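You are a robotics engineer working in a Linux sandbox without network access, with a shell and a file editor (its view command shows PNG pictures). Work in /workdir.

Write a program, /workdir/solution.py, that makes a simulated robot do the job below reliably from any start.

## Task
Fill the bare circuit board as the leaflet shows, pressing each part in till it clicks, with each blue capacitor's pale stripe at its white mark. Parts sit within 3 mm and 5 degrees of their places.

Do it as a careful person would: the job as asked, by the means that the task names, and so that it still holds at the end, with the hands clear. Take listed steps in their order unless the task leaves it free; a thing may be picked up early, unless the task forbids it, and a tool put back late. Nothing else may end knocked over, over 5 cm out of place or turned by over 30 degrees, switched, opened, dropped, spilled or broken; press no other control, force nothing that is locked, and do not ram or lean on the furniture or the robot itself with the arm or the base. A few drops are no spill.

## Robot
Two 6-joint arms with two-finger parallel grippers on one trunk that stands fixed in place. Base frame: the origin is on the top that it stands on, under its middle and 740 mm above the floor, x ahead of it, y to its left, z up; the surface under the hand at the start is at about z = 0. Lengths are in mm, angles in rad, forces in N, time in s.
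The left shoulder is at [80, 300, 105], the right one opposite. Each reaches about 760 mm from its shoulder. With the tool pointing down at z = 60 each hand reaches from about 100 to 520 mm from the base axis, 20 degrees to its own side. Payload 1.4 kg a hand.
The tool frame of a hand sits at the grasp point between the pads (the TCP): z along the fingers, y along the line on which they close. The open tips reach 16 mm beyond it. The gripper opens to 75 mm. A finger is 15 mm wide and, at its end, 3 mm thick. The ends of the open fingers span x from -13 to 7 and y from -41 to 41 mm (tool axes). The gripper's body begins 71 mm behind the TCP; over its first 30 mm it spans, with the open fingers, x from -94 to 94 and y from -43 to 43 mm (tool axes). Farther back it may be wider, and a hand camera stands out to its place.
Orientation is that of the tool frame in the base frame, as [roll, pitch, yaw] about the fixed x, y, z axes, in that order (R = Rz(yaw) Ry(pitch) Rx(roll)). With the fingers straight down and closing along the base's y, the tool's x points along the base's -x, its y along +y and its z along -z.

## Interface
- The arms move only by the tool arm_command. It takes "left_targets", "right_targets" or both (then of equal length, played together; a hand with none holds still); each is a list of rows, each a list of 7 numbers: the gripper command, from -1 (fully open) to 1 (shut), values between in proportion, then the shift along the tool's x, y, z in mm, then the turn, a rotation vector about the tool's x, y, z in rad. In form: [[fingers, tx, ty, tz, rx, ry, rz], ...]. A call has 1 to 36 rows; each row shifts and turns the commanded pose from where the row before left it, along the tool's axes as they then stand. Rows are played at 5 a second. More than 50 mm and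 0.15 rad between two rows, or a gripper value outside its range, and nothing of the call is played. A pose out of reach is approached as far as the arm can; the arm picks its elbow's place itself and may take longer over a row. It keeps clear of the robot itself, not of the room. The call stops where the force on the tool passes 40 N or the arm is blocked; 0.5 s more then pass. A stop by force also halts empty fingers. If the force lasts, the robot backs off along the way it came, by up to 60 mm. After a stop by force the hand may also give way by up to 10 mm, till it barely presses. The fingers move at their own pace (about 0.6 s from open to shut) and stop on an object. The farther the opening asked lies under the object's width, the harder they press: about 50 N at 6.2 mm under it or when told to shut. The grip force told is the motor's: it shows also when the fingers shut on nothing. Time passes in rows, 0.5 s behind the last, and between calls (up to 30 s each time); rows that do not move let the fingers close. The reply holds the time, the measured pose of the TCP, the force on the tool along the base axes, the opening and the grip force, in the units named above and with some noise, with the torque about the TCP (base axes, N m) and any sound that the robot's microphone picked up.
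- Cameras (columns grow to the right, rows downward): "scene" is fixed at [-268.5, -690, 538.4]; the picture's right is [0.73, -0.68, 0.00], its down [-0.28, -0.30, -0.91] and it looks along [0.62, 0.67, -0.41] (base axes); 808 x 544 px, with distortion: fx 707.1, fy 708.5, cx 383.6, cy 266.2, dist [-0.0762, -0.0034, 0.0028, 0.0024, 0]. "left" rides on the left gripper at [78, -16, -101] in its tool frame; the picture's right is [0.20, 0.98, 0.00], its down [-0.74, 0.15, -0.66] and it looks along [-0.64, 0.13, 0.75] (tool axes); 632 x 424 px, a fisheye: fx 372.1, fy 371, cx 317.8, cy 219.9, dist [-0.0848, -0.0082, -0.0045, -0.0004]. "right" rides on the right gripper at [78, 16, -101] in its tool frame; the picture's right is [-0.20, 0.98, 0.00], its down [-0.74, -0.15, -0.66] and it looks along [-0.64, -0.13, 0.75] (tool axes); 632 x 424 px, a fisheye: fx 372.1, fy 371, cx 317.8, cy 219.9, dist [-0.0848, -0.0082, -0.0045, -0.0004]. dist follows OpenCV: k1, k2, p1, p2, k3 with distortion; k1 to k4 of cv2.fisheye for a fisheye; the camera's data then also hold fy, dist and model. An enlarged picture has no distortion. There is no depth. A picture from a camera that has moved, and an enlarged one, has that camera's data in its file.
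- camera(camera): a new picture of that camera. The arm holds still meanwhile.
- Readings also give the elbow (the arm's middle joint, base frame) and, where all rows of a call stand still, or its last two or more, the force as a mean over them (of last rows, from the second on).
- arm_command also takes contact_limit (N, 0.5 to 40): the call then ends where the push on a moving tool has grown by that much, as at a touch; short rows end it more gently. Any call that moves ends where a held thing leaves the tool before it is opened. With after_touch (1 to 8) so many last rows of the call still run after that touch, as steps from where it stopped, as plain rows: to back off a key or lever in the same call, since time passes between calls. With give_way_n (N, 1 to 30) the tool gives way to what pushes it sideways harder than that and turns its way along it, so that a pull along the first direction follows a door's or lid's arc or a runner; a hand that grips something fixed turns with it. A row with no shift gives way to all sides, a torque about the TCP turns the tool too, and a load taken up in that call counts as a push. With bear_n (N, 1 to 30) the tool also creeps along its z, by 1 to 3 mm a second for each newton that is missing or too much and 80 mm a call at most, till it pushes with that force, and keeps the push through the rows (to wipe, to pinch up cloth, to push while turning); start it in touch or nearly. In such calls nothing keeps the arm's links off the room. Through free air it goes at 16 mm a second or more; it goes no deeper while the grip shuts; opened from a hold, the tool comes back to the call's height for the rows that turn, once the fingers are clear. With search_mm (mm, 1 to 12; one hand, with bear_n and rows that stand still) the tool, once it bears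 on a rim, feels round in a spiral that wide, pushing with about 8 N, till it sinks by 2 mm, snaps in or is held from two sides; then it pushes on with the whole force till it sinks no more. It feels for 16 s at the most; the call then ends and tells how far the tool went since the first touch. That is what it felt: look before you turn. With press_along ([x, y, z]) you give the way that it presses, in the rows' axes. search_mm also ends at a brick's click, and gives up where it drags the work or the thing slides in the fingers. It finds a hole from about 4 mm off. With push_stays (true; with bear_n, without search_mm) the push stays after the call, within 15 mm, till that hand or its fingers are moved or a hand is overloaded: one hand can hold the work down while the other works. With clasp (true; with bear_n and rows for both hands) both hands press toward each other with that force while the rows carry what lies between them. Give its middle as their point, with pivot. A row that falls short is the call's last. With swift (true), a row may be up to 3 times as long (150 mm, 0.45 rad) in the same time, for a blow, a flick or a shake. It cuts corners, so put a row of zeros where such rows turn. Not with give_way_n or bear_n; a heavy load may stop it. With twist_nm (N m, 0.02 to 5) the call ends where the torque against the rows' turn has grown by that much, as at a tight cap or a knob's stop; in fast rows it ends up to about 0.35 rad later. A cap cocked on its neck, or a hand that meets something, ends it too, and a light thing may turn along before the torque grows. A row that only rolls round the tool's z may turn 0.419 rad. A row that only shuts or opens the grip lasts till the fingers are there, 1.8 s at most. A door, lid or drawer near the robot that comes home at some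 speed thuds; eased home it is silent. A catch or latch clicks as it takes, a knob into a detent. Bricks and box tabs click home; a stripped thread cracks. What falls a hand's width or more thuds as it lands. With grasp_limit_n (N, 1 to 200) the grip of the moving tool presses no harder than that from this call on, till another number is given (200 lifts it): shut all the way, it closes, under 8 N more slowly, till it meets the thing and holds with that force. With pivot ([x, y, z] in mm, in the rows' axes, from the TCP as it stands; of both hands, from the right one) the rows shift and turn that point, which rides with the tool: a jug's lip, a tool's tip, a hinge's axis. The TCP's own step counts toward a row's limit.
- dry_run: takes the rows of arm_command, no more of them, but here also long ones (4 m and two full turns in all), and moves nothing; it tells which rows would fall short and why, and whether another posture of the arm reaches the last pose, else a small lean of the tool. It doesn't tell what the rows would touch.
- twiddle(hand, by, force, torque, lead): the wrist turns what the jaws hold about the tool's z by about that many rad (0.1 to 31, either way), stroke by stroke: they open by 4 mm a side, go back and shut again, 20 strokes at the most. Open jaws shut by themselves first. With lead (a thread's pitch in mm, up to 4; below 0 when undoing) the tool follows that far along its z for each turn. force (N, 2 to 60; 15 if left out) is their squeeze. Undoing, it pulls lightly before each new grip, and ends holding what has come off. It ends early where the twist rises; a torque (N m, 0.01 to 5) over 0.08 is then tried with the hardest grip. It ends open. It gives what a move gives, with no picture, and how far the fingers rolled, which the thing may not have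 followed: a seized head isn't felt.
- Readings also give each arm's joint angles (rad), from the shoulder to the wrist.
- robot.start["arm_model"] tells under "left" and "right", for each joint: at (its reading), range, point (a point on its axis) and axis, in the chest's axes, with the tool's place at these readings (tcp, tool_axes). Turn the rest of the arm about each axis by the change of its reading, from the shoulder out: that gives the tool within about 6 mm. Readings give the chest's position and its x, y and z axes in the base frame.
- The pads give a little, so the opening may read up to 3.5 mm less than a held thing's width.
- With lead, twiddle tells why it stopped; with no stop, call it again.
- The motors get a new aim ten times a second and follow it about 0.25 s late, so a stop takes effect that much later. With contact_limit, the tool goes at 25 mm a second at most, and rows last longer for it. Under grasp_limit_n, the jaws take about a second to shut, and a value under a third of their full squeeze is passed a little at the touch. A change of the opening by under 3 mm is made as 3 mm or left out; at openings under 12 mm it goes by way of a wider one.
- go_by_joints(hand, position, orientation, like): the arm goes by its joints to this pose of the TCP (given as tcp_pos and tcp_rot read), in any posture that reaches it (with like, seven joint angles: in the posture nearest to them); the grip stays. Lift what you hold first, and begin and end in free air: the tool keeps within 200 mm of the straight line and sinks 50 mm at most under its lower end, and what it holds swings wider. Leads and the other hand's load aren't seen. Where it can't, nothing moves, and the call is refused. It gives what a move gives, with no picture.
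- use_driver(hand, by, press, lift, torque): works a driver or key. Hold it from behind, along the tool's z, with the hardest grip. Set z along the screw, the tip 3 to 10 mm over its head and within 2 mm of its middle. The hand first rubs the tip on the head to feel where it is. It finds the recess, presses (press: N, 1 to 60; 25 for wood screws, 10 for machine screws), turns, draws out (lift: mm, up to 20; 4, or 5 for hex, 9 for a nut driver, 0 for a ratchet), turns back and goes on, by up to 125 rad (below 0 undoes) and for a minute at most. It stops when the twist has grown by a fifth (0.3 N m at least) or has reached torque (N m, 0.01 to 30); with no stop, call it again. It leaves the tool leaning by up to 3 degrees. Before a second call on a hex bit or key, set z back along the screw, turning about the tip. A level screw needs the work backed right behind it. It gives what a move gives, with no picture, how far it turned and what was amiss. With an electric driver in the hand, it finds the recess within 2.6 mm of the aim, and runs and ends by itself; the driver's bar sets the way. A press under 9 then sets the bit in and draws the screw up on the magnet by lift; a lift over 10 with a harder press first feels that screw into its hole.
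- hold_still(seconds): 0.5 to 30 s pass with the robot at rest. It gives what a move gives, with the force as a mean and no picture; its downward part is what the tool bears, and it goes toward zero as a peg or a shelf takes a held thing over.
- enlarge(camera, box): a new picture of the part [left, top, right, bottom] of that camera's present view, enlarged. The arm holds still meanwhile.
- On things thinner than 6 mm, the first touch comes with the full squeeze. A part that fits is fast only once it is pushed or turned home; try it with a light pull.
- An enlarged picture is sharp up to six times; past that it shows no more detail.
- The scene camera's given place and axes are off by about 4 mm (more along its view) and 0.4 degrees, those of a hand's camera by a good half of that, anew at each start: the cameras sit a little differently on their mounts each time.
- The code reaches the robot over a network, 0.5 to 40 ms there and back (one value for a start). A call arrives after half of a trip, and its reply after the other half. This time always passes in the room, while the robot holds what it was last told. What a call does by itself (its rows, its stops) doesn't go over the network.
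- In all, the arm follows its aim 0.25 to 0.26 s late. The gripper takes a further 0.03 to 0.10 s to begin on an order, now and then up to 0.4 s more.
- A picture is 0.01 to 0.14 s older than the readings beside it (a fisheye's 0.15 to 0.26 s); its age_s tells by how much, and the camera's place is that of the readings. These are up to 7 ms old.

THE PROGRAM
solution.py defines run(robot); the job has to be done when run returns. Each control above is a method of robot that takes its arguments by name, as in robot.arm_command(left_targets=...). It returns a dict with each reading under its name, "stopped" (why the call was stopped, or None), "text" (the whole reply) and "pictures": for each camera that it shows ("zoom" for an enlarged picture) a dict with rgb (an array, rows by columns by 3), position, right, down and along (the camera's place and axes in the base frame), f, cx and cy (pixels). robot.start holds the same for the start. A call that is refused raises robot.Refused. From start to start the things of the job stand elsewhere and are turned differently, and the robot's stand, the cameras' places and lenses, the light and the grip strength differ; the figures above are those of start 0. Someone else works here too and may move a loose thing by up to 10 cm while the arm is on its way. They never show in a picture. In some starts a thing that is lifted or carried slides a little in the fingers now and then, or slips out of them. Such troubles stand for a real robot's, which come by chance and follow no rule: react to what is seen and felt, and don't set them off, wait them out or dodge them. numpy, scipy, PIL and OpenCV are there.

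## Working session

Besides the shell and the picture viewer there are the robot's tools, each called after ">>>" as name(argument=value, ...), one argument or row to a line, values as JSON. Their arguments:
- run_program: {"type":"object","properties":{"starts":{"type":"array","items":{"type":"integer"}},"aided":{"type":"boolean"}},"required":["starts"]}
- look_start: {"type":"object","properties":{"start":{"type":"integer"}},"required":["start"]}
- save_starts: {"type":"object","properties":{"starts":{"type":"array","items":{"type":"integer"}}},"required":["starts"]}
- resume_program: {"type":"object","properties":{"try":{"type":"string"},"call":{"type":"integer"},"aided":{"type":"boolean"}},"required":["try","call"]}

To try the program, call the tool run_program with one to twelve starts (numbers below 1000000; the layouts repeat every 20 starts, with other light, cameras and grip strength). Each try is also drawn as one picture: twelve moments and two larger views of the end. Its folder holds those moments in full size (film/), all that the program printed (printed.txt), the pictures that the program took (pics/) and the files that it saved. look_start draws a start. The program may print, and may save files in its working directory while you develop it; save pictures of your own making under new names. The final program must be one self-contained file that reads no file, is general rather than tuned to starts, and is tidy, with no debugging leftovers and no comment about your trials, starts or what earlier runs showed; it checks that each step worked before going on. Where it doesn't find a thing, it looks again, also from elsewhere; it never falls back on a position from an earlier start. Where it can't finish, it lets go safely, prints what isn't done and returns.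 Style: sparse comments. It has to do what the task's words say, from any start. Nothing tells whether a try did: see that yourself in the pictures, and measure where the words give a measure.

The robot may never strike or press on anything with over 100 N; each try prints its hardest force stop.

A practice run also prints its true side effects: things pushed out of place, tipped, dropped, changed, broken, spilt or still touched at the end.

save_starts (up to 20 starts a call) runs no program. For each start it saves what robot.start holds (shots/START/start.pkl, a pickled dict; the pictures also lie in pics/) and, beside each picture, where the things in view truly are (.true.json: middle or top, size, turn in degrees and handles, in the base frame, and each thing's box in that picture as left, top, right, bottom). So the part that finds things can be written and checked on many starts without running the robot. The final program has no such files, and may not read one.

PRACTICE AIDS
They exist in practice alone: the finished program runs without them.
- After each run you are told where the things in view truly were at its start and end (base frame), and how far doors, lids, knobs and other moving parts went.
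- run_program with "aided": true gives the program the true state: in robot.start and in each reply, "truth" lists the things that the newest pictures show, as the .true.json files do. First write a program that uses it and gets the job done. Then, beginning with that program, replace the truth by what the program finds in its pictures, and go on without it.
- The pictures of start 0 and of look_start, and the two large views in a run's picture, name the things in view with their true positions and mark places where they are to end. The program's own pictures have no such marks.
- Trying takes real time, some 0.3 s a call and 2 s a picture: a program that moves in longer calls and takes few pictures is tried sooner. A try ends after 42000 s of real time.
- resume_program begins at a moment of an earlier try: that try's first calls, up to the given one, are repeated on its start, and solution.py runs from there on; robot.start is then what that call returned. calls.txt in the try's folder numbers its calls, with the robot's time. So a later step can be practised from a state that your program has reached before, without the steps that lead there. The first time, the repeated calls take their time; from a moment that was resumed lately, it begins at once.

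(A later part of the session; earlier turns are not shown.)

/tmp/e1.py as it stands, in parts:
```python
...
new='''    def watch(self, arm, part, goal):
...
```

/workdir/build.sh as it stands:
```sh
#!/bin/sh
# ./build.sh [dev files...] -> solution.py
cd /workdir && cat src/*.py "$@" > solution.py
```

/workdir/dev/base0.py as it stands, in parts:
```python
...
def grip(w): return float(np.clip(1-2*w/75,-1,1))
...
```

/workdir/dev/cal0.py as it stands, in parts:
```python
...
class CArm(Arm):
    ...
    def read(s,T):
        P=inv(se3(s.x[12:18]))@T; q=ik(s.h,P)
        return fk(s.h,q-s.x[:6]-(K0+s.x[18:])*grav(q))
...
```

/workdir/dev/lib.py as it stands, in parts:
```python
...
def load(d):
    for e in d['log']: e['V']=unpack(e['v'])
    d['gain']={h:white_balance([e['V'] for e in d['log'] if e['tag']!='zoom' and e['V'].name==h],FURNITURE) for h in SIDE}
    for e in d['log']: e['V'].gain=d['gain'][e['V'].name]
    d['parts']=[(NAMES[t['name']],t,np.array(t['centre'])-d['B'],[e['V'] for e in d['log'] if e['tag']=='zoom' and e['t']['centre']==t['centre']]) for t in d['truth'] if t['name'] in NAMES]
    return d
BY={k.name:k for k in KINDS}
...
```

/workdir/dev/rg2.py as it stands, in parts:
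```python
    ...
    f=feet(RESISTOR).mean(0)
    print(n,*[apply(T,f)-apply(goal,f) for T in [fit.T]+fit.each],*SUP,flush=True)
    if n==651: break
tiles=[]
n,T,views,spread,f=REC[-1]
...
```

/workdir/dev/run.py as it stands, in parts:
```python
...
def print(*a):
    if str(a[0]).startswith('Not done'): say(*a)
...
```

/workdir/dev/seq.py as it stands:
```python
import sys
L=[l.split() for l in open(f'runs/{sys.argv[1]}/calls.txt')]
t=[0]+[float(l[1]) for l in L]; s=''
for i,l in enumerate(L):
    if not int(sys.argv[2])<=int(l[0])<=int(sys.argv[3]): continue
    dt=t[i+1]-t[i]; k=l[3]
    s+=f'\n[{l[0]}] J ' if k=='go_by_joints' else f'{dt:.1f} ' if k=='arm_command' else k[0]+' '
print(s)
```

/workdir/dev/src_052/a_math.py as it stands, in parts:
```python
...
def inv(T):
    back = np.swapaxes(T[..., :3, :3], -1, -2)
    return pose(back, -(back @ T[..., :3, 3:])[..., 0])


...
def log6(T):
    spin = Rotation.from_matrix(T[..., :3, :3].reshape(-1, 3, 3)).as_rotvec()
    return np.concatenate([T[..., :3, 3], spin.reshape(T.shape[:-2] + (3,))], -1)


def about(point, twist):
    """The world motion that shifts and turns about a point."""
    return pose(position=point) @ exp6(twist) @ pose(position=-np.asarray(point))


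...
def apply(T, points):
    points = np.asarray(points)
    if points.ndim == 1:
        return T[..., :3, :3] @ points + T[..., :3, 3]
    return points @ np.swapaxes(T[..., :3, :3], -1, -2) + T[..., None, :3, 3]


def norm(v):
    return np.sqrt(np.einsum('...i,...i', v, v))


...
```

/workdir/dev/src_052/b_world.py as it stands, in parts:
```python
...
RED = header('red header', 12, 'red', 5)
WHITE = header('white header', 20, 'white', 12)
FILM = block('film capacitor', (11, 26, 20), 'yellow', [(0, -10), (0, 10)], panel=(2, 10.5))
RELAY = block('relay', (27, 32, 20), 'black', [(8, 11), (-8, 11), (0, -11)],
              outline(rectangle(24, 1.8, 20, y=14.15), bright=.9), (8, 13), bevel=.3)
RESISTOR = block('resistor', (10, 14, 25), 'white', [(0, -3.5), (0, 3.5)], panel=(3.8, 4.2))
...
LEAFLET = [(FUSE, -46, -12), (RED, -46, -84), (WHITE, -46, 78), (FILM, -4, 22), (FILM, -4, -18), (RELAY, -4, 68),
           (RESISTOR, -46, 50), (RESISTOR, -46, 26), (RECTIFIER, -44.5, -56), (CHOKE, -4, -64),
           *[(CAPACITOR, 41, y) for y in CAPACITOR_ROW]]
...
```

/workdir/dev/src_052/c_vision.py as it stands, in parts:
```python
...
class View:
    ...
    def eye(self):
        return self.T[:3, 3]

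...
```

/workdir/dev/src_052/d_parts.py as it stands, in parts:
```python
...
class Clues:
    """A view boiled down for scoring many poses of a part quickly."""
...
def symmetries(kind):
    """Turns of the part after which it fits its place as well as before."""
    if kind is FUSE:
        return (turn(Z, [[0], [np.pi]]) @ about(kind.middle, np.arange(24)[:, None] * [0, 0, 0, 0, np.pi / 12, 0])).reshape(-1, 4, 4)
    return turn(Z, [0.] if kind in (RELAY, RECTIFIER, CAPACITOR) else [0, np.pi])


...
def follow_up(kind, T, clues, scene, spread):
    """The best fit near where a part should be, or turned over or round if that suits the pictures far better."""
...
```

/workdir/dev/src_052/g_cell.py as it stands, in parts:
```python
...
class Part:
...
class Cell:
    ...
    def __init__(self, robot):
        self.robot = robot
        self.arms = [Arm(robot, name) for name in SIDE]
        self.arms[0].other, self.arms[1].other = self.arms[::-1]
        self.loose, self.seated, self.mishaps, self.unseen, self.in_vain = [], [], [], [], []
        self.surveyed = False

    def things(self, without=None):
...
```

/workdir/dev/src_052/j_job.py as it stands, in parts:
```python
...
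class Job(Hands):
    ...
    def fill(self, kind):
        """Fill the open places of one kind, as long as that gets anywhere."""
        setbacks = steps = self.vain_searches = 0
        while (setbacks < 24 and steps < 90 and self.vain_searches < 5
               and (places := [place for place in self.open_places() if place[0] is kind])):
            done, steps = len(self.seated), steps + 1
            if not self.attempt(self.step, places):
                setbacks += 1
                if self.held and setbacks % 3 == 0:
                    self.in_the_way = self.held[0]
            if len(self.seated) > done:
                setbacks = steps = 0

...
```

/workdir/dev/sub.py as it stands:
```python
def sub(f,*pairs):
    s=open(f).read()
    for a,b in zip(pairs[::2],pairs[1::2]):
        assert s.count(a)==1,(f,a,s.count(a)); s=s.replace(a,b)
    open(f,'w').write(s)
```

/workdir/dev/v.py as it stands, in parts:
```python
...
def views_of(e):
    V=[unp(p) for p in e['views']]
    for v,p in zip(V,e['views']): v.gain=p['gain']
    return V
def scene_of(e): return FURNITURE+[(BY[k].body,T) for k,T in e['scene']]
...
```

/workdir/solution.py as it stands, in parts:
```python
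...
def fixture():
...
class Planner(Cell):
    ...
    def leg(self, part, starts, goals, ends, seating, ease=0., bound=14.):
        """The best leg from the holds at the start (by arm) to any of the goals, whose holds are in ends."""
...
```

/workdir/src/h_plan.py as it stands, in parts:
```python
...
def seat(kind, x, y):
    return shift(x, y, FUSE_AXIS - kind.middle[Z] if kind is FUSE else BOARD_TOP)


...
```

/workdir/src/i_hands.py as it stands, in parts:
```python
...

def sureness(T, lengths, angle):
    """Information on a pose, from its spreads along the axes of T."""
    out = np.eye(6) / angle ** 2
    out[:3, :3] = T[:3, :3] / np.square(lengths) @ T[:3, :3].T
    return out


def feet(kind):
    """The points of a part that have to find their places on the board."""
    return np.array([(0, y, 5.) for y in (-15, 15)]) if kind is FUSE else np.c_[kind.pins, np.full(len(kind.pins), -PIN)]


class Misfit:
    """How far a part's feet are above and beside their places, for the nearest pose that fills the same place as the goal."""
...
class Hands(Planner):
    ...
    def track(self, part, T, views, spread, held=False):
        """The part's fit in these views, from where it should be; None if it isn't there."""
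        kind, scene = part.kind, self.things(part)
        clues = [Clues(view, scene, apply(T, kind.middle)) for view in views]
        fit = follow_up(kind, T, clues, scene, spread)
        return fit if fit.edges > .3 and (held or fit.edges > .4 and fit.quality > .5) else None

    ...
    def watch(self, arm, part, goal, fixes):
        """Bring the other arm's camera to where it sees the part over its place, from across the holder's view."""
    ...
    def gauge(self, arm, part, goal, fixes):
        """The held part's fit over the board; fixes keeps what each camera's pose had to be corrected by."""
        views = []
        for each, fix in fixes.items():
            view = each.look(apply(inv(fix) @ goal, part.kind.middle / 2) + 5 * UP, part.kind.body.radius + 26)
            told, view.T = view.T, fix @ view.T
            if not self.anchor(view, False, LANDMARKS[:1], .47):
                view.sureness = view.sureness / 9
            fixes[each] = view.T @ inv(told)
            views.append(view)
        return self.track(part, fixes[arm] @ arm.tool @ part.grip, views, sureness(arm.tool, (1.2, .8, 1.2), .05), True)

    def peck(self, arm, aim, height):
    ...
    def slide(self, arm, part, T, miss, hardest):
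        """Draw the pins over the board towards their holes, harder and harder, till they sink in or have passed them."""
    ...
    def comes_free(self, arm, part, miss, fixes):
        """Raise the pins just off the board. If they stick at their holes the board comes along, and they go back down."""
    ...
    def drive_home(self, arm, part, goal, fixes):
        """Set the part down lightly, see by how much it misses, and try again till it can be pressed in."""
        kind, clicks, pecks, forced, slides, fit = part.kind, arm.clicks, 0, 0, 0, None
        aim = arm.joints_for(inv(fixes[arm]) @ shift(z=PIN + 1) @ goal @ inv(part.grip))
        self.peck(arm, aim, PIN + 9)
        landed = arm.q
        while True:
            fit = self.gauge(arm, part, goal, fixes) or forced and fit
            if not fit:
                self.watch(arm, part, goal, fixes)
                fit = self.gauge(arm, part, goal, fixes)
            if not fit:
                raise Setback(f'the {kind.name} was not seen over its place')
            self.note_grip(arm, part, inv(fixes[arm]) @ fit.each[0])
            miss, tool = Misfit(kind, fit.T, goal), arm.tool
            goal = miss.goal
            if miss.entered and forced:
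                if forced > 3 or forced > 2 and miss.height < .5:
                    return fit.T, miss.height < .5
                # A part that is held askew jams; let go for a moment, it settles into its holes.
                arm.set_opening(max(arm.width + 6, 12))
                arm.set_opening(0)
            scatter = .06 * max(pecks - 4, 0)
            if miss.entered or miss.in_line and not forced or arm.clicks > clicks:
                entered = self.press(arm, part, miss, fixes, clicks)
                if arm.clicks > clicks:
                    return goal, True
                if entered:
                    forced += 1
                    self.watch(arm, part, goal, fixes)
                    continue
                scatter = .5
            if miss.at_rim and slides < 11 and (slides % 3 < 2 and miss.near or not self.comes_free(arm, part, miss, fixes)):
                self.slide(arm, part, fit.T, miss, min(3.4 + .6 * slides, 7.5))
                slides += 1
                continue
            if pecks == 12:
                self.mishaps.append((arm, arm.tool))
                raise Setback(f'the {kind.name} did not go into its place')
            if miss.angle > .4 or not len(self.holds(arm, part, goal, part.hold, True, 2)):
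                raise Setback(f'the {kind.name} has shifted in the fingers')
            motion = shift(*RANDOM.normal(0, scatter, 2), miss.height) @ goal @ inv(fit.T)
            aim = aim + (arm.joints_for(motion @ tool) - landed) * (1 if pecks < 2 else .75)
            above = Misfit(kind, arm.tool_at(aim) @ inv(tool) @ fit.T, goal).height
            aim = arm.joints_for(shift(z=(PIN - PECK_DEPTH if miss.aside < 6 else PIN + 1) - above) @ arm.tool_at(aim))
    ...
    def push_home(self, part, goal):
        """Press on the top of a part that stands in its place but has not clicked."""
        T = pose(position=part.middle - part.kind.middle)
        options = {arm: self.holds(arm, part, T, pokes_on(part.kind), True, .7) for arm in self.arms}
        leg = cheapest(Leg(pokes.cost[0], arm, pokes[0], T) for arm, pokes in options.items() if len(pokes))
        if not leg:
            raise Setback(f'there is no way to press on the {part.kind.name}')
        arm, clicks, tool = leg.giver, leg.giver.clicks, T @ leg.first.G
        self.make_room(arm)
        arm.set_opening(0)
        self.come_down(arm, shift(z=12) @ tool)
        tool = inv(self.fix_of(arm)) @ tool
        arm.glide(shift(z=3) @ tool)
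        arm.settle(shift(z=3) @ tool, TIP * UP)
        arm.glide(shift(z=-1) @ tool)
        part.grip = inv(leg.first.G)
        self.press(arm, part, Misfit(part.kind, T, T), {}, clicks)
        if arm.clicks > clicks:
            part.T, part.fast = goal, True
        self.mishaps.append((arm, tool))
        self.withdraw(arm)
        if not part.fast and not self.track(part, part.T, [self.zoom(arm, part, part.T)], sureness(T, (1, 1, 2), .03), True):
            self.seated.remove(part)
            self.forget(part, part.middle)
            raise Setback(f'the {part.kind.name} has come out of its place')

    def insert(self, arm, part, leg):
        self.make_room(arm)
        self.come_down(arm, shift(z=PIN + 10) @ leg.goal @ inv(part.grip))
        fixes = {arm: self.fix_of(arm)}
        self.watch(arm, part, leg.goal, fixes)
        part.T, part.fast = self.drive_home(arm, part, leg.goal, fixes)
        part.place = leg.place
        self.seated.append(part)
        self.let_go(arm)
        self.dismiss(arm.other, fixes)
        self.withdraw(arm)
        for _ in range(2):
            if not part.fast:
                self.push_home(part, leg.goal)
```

View /workdir/dev/s1.png

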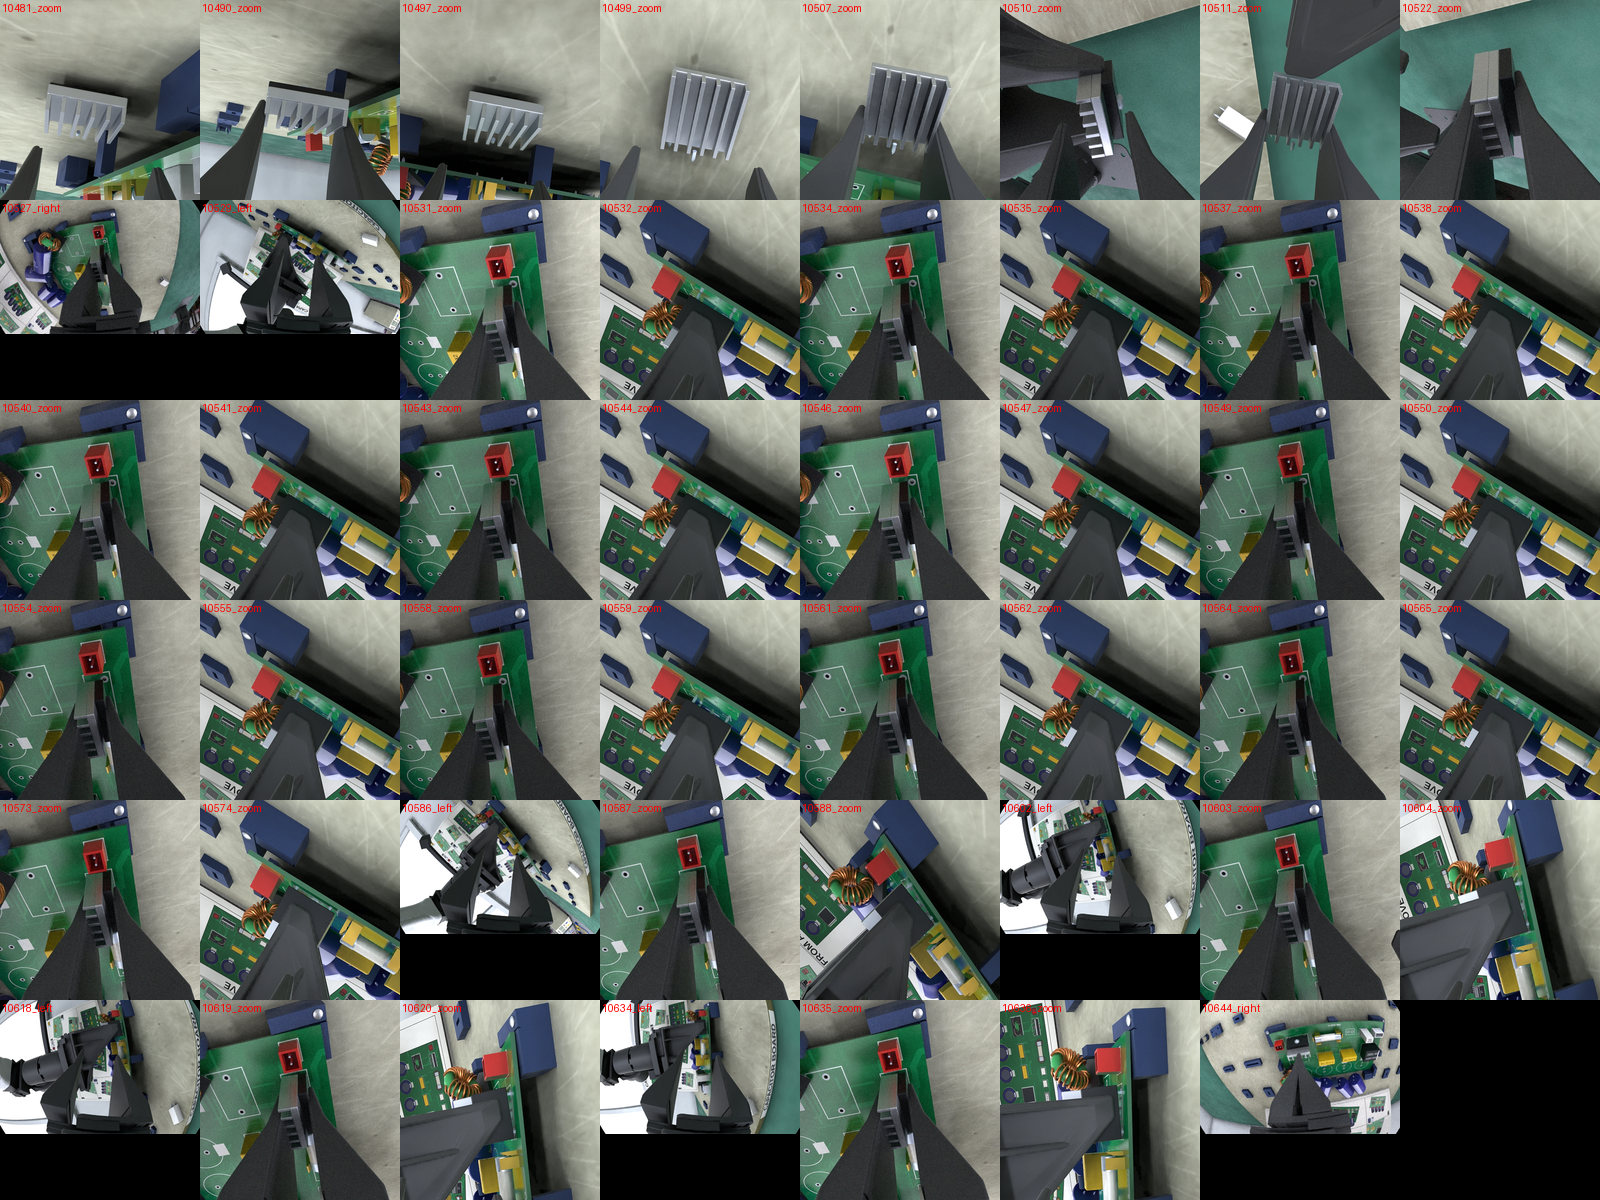

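```bash
cd /workdir && python - <<'E'
import glob,os
from PIL import Image, ImageDraw
num=lambda f:int(os.path.basename(f).split('_')[0])
fs=sorted(glob.glob('runs/055_start514/pics/*.png'),key=num)
fs=[f for f in fs if num(f)<=10481][-24:]
W=200;n=8
out=Image.new('RGB',(W*n,W*((len(fs)+n-1)//n)))
for i,f in enumerate(fs):
    c=Image.open(f).convert('RGB').point(lambda v:min(255,v*1.6)); c.thumbnail((W,W),Image.LANCZOS)
    ImageDraw.Draw(c).text((2,2),os.path.basename(f)[:-4],fill=(255,0,0)); out.paste(c,(i%n*W,i//n*W))
out.save('dev/s1.png')
E
python dev/seq.py 055_start514 10290 10392 | cut -c1-300
```

```text
1.0 0.9 0.9 0.9 1.6 1.9 1.5 1.6 2.7 c 5.9 c 2.8 e 3.1 e 5.0 e 10.1 
[10309] J 4.5 e 2.7 0.9 0.9 0.9 1.0 0.9 0.9 0.9 0.9 2.0 0.9 0.9 0.9 1.0 0.9 0.9 0.9 0.9 1.6 1.5 1.5 1.5 2.0 5.6 c 2.8 c 2.4 e 4.5 e 3.5 e 8.4 
[10346] J 4.0 e 1.7 2.0 0.9 1.1 0.9 1.0 0.9 0.9 0.9 0.9 1.6 1.9 1.5 2.0 1.5 5.5 c 7.7 c 2.5 e 3.5 e 4.5 e 9.1 e 2.7 1.0 1.5 0.9 0.9 1.0 1.7 1.9 e 6.6 1.9 0.9 1.4 1.7 2.0 e 3.4 
```

View /workdir/dev/s1.png

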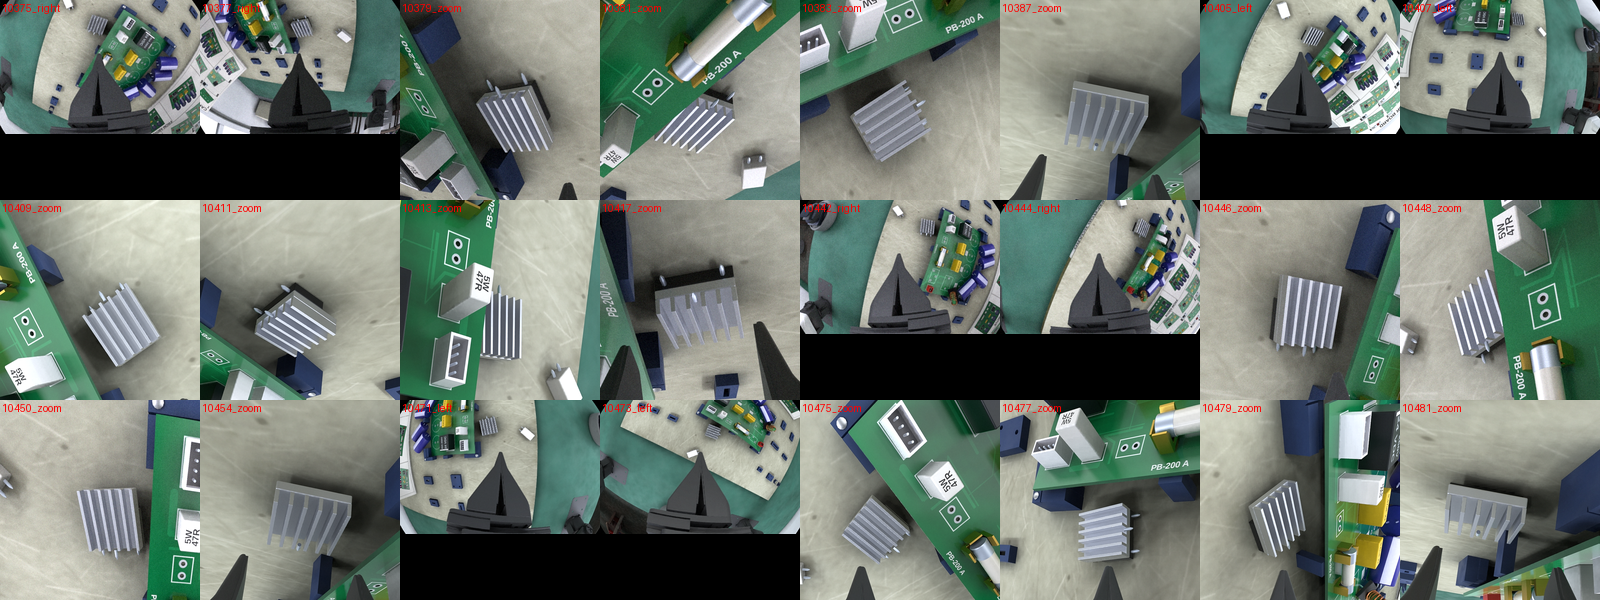

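```bash
cd /workdir && head -24 src/a_math.py && cat dev/sub.py && python - <<'E'
exec(open('dev/sub.py').read())
sub('src/i_hands.py',
'''def sureness(T, lengths, angle):
    """Information on a pose, from its spreads along the axes of T."""
    out = np.eye(6) / angle ** 2
    out[:3, :3] = T[:3, :3] / np.square(lengths) @ T[:3, :3].T
    return out
''',
'''def sureness(T, lengths, angles):
    """Information on a pose, from its spreads along and about the axes of T."""
    out = np.zeros((6, 6))
    out[:3, :3], out[3:, 3:] = (T[:3, :3] / np.square(spreads) @ T[:3, :3].T for spreads in (lengths, angles))
    return out


def held_pose(part, tool):
    """Where a part in this tool should be, and how sure that is; a box lies flat and midway between the pads."""
    if part.kind not in (RED, WHITE, FILM, RELAY, RESISTOR):
        return tool @ part.grip, sureness(tool, (1.2, .8, 1.2), .05)
    axis, middle = np.abs(part.grip[Y, :3]).argmax(), apply(part.grip, part.kind.middle)
    spin = np.cross(part.grip[:3, axis], (0, np.sign(part.grip[Y, axis]), 0))
    return tool @ about(middle, np.r_[0, -middle[Y], 0, spin]) @ part.grip, sureness(tool, (1.2, .3, 1.2), (.009, .05, .009))
''',
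'''        return self.track(part, fixes[arm] @ arm.tool @ part.grip, views, sureness(arm.tool, (1.2, .8, 1.2), .05), True)
''',
'''        T, spread = held_pose(part, fixes[arm] @ arm.tool)
        return self.track(part, T, views, spread, True)
''')
E
cat > dev/sq3.py <<'E'
exec(open('/workdir/dev/v.py').read().split("if __name__")[0])
cv2.setNumThreads(1)
S=[s for s in pickle.load(open('/workdir/dev/squares.pkl','rb')) if s['n']==2 and BY[s['kind']] in (RED,WHITE,FILM,RELAY,RESISTOR)]
S=[s for i,s in enumerate(S) if s['kind']=='resistor' or i%3==0]
h=int(sys.argv[1]); S=S[:len(S)//2] if h==0 else S[len(S)//2:]; f0=None; out=[]
for s in S:
    if s['f']!=f0: f0=s['f']; L=pickle.load(open(f0,'rb'))
    e=L[s['i']]; kind=BY[e['kind']]; V=views_of(e); sc=scene_of(e); p=e['views'][0]; tool=p['T']@p['riding'][2]
    part=Part(kind,None); part.grip=inv(tool)@e['T']; T,spread=held_pose(part,tool)
    f=follow_up(kind,T,[Clues(v,sc,apply(T,kind.middle)) for v in V],sc,spread)
    out.append(dict(s,new=f.T,ne=f.edges,nG=inv(tool)@f.each[0]))
pickle.dump(out,open(f'/workdir/dev/sq3_{h}.pkl','wb'))
E
(OMP_NUM_THREADS=1 OPENBLAS_NUM_THREADS=1 python dev/sq3.py 0 & OMP_NUM_THREADS=1 OPENBLAS_NUM_THREADS=1 python dev/sq3.py 1; wait)
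```

```text
"""Fill the circuit board: find each part, turn it upright between the two hands, and press it home.

The world frame is the board's: x away from the robot, y to its left, z up from the mat; lengths in mm.
"""
import contextlib
import functools
import itertools
import re

import cv2
import numpy as np
from scipy import ndimage
from scipy.spatial import ConvexHull
from scipy.spatial.transform import Rotation

X, Y, Z = range(3)
UP = np.array([0., 0., 1.])
RANDOM = np.random.default_rng(0)


# ---------------------------------------------------------------- poses

def pose(rotation=np.eye(3), position=(0, 0, 0)):
    rotation, position = np.asarray(rotation, float), np.asarray(position, float)
def sub(f,*pairs):
    s=open(f).read()
    for a,b in zip(pairs[::2],pairs[1::2]):
        assert s.count(a)==1,(f,a,s.count(a)); s=s.replace(a,b)
    open(f,'w').write(s)
```

```bash
cd /workdir && cat > dev/sq4.py <<'E'
exec(open('/workdir/dev/lib.py').read())
S=[s for h in (0,1) for s in pickle.load(open(f'/workdir/dev/sq3_{h}.pkl','rb'))]
def off(k,T):
    g=min((seat(*p)@y for p in LEAFLET if p[0] is k for y in symmetries(k)),key=lambda g:norm(apply(T,feet(k))-apply(g,feet(k))).sum())
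    return (apply(T,feet(k))-apply(g,feet(k))).mean(0)
for k in (RED,WHITE,FILM,RELAY,RESISTOR):
    R=[s for s in S if s['kind']==k.name]; a=np.array([off(k,s['T']) for s in R]); b=np.array([off(k,s['new']) for s in R]); d=norm(a-b)
    print(k.name,len(R),np.percentile(d,[50,90,100]),'edges',np.mean([(s['e'],s['ne']) for s in R],0),'min',np.min([(s['e'],s['ne']) for s in R],0))
    for s,x,y,e in zip(R,a,b,d):
        if e>.5: print('   ',s['f'].split('/')[-2],s['call'],x,y,round(s['e'],2),round(s['ne'],2))
E
python dev/sq4.py; sed -i 's/^    if n==651: break/    pass/' dev/rg2.py; python - <<'E'
s=open('/workdir/dev/rg2.py').read(); open('/workdir/dev/rg2.py','w').write(s[:s.index('tiles=[]')].replace("for T in [fit.T]+fit.each],*SUP","for T in [fit.T]],log6(fit.T@inv(goal))[3:]*57.3,round(fit.edges,2),[k for k in('in_line','entered','near','at_rim') if getattr(Misfit(RESISTOR,fit.T,goal),k)]"))
E
head -5 dev/replaycal.py; ./build.sh; python dev/rg2.py | cut -c1-120
```

```text
red header 19 [0.06 0.27 0.71] edges [0.74 0.73] min [0.65 0.65]
    046_start221 276 [ 0.77 -0.16  2.8 ] [0.24 0.04 3.24] 0.66 0.65
white header 18 [0.04 0.15 0.4 ] edges [0.67 0.67] min [0.61 0.6 ]
film capacitor 57 [0.07 0.39 1.3 ] edges [0.64 0.63] min [0.49 0.49]
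    040_start161 369 [ 0.14 -0.34  4.75] [0.1  0.4  4.78] 0.74 0.76
    040_start161 418 [-0.77 -0.13  4.44] [-0.19 -0.35  4.43] 0.53 0.57
    045_start208 474 [1.54 1.2  9.94] [ 2.04  1.21 10.46] 0.49 0.5
    045_start215 478 [-0.45  0.49  5.23] [0.03 0.77 5.33] 0.64 0.61
    046_start225 352 [-1.36  0.04  5.62] [-0.06  0.    5.58] 0.65 0.64
relay 22 [0.03 0.16 0.53] edges [0.66 0.65] min [0.5 0.5]
    042_start173 489 [-0.37  0.12  4.32] [0.11 0.08 4.1 ] 0.71 0.72
resistor 193 [0.12 0.55 1.97] edges [0.57 0.56] min [0.42 0.38]
    040_start162 808 [-0.28  1.54  5.72] [0.19 0.88 5.6 ] 0.45 0.46
    040_start162 816 [-0.34  1.42  5.81] [0.11 1.11 5.72] 0.42 0.51
    040_start164 562 [-0.66 -0.45  5.42] [ 0.88 -0.46  5.47] 0.51 0.48
    040_start165 590 [-4.78  1.65  5.8 ] [-5.56  1.95  5.67] 0.59 0.53
    040_start165 593 [ 1.03 -0.83  5.38] [-0.07 -0.67  5.31] 0.48 0.46
    040_start165 604 [ 1.05 -0.84  5.27] [-0.05 -0.69  5.16] 0.5 0.51
    040_start165 616 [ 1.07 -0.89  5.23] [-0.06 -0.55  5.12] 0.53 0.53
    040_start165 622 [ 0.89 -0.82  5.27] [-0.02 -0.69  5.13] 0.5 0.48
    040_start165 627 [ 0.32 -0.92  5.2 ] [-0.11 -0.58  5.17] 0.6 0.5
    040_start165 642 [ 1.05 -0.83  5.11] [ 0.   -0.65  4.99] 0.52 0.51
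    040_start166 561 [-3.29 -0.46  8.46] [-1.72 -0.73  8.32] 0.5 0.38
    040_start166 568 [-0.46 -0.04  2.86] [ 0.09 -0.06  2.9 ] 0.52 0.53
    042_start167 597 [-1.45  0.04  5.15] [-0.26 -0.18  5.23] 0.59 0.58
    042_start167 609 [-1.45  0.06  4.97] [-0.42 -0.13  5.05] 0.62 0.57
    042_start167 613 [-1.9  -0.08  2.66] [-0.08 -0.33  2.83] 0.5 0.59
    042_start170 618 [-0.16  1.98  9.18] [-0.85  2.26  9.09] 0.66 0.6
    045_start215 696 [-0.45 -1.35  6.56] [ 1.35 -0.56  6.45] 0.58 0.52
    045_start215 699 [1.41 0.84 5.65] [2.1  1.01 5.56] 0.53 0.5
    046_start218 610 [-0.12  0.38  4.05] [0.39 0.33 4.07] 0.53 0.53
    046_start221 707 [-0.69  0.8   9.08] [-1.57  1.19  9.2 ] 0.57 0.47
    046_start221 714 [ 0.62 -0.11  4.77] [0.01 0.2  4.95] 0.6 0.5
    046_start226 582 [-0.41  0.6   4.43] [0.13 0.5  4.49] 0.53 0.5
import sys,json,pickle,glob,os
sys.path.insert(0,'/workdir')
import solution as S
from solution import *
np.set_printoptions(precision=1,suppress=True,linewidth=200)
648 [-2.1  1.1  8.5] [0.9 0.4 0.7] 0.56 ['near']
651 [-0.4  1.   5.7] [-0.4 -2.5  0.2] 0.6 ['near', 'at_rim']
663 [-0.2  0.8  5.7] [-1.1 -4.5 -1.3] 0.52 ['at_rim']
676 [-0.3  0.8  5.8] [-1.3 -4.6 -1.6] 0.51 ['at_rim']
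683 [-0.3  0.8  5.8] [-1.  -4.5 -1.7] 0.52 ['at_rim']
690 [-0.4  0.8  6. ] [-1.5 -4.6 -1.6] 0.45 ['at_rim']
707 [-0.3  0.8  5.7] [-0.4 -4.2 -1.9] 0.53 ['at_rim']
723 [-0.3  0.8  5.8] [-0.8 -4.4 -1.8] 0.55 ['at_rim']
741 [-0.3  0.6  5.8] [-0.9 -5.2 -2.5] 0.54 ['at_rim']
748 [-0.4  0.6  5.9] [-0.6 -5.3 -2.5] 0.47 ['at_rim']
756 [-0.5  0.6  6.1] [-1.  -5.7 -2.4] 0.41 ['at_rim']
777 [-0.3  0.5  5.4] [-0.8 -4.8 -1.8] 0.54 ['at_rim']
783 [-0.3  0.4  5.5] [-1.2 -5.3 -2.4] 0.45 ['at_rim']
787 [-0.3  0.3  5.5] [-1.4 -5.5 -2.4] 0.45 ['at_rim']
809 [-0.2  0.4  5.1] [-1.6 -8.9 -2.6] 0.55 ['entered', 'at_rim']
816 [-0.3  0.5  5.3] [-1.5 -8.9 -2.3] 0.46 ['entered', 'at_rim']
822 [-0.3  0.5  5.3] [-1.4 -9.1 -2.3] 0.45 ['at_rim']
846 [-0.3  0.3  5.1] [-1.9 -9.6 -2.8] 0.54 ['entered', 'at_rim']
852 [-0.3  0.3  5.2] [-2.2 -9.3 -2.7] 0.55 ['at_rim']
859 [-0.4  0.4  5.5] [-2.2 -9.6 -2.4] 0.5 ['at_rim']
882 [-0.2  0.3  5.2] [-2.  -9.5 -3.1] 0.53 ['entered', 'at_rim']
889 [-0.3  0.4  5.2] [-1.9 -9.3 -2.7] 0.55 ['entered', 'at_rim']
897 [-0.3  0.5  5.2] [-1.9 -9.4 -2.5] 0.45 ['entered', 'at_rim']
921 [-0.3  0.3  5.2] [-1.7 -9.5 -3.3] 0.53 ['entered', 'at_rim']
```

```bash
cd /workdir && python - <<'E'
exec(open('dev/sub.py').read())
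sub('src/i_hands.py',
'''            fit = self.gauge(arm, part, goal, fixes) or forced and fit
            if not fit:
                self.watch(arm, part, goal, fixes)
                fit = self.gauge(arm, part, goal, fixes)
''',
'''            last, fit = fit, self.gauge(arm, part, goal, fixes) or forced and fit
            if not fit:
                self.watch(arm, part, goal, fixes)
                fit = self.gauge(arm, part, goal, fixes) or slides and last
''',
'''            if miss.entered and forced:
                if forced > 3 or forced > 2 and miss.height < .5:
                    return fit.T, miss.height < .5
''',
'''            # Pins that will not come free are pressed in; pulling on them would lift the board out of its fixture.
            miss.entered = miss.entered or slides == 12
            if miss.entered and forced:
                if forced > 3:
                    return fit.T, False
''',
'''            if miss.at_rim and slides < 11 and (slides % 3 < 2 and miss.near or not self.comes_free(arm, part, miss, fixes)):
                self.slide(arm, part, fit.T, miss, min(3.4 + .6 * slides, 7.5))
                slides += 1
                continue
''',
'''            if miss.at_rim and (slides % 3 < 2 and miss.near or not self.comes_free(arm, part, miss, fixes)):
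                self.slide(arm, part, fit.T, miss, min(3.4 + .6 * slides, 7.5))
                slides += 1
                if slides == 6:
                    self.watch(arm, part, goal, fixes)
                continue
''',
'''        part.T, part.fast = self.drive_home(arm, part, leg.goal, fixes)
''',
'''        self.vain_insertions += 1
        part.T, part.fast = self.drive_home(arm, part, leg.goal, fixes)
        if part.fast:
            self.vain_insertions = 0
''',
'''            part.T, part.fast = goal, True
''',
'''            part.T, part.fast, self.vain_insertions = goal, True, 0
''')
sub('src/g_cell.py','''        self.surveyed = False
''','''        self.surveyed, self.vain_insertions = False, 0
''')
sub('src/j_job.py','''        """Fill the open places of one kind, as long as that gets anywhere."""
''','''        """Fill the open places of one kind, as long as that gets anywhere and the board still takes parts."""
''','''self.vain_searches < 5
''','''self.vain_searches < 5 and self.vain_insertions < 4
''')
E
./build.sh; python -m pyflakes solution.py; awk 'length>140' solution.py; sed -n '/def drive_home/,/def push_home/p' solution.py
```

```text
    def drive_home(self, arm, part, goal, fixes):
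        """Set the part down lightly, see by how much it misses, and try again till it can be pressed in."""
        kind, clicks, pecks, forced, slides, fit = part.kind, arm.clicks, 0, 0, 0, None
        aim = arm.joints_for(inv(fixes[arm]) @ shift(z=PIN + 1) @ goal @ inv(part.grip))
        self.peck(arm, aim, PIN + 9)
        landed = arm.q
        while True:
            last, fit = fit, self.gauge(arm, part, goal, fixes) or forced and fit
            if not fit:
                self.watch(arm, part, goal, fixes)
                fit = self.gauge(arm, part, goal, fixes) or slides and last
            if not fit:
                raise Setback(f'the {kind.name} was not seen over its place')
            self.note_grip(arm, part, inv(fixes[arm]) @ fit.each[0])
            miss, tool = Misfit(kind, fit.T, goal), arm.tool
            goal = miss.goal
            # Pins that will not come free are pressed in; pulling on them would lift the board out of its fixture.
            miss.entered = miss.entered or slides == 12
            if miss.entered and forced:
                if forced > 3:
                    return fit.T, False
                # A part that is held askew jams; let go for a moment, it settles into its holes.
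                arm.set_opening(max(arm.width + 6, 12))
                arm.set_opening(0)
            scatter = .06 * max(pecks - 4, 0)
            if miss.entered or miss.in_line and not forced or arm.clicks > clicks:
                entered = self.press(arm, part, miss, fixes, clicks)
                if arm.clicks > clicks:
                    return goal, True
                if entered:
                    forced += 1
                    self.watch(arm, part, goal, fixes)
                    continue
                scatter = .5
            if miss.at_rim and (slides % 3 < 2 and miss.near or not self.comes_free(arm, part, miss, fixes)):
                self.slide(arm, part, fit.T, miss, min(3.4 + .6 * slides, 7.5))
                slides += 1
                if slides == 6:
                    self.watch(arm, part, goal, fixes)
                continue
            if pecks == 12:
                self.mishaps.append((arm, arm.tool))
                raise Setback(f'the {kind.name} did not go into its place')
            if miss.angle > .4 or not len(self.holds(arm, part, goal, part.hold, True, 2)):
                raise Setback(f'the {kind.name} has shifted in the fingers')
            motion = shift(*RANDOM.normal(0, scatter, 2), miss.height) @ goal @ inv(fit.T)
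            aim = aim + (arm.joints_for(motion @ tool) - landed) * (1 if pecks < 2 else .75)
            above = Misfit(kind, arm.tool_at(aim) @ inv(tool) @ fit.T, goal).height
            aim = arm.joints_for(shift(z=(PIN - PECK_DEPTH if miss.aside < 6 else PIN + 1) - above) @ arm.tool_at(aim))
            self.peck(arm, aim, miss.height)
            landed, pecks, forced, slides = arm.q, pecks + 1, 0, 0
    def push_home(self, part, goal):
python3.13: No module named pyflakes
```

```bash
cd /workdir && python - <<'E'
exec(open('dev/sub.py').read())
sub('src/i_hands.py',
'''                if slides == 6:
                    self.watch(arm, part, goal, fixes)
''','',
'''            if miss.at_rim and (slides % 3''','''            if (miss.at_rim or slides) and (slides % 3''')
E
./build.sh; python -c "import solution"; awk 'length>140' solution.py; diff dev/final_052.py solution.py | grep -c '^[<>]'; cp solution.py dev/final_056.py; cp -r src dev/src_056; rm -rf __pycache__
```

```text
43
```

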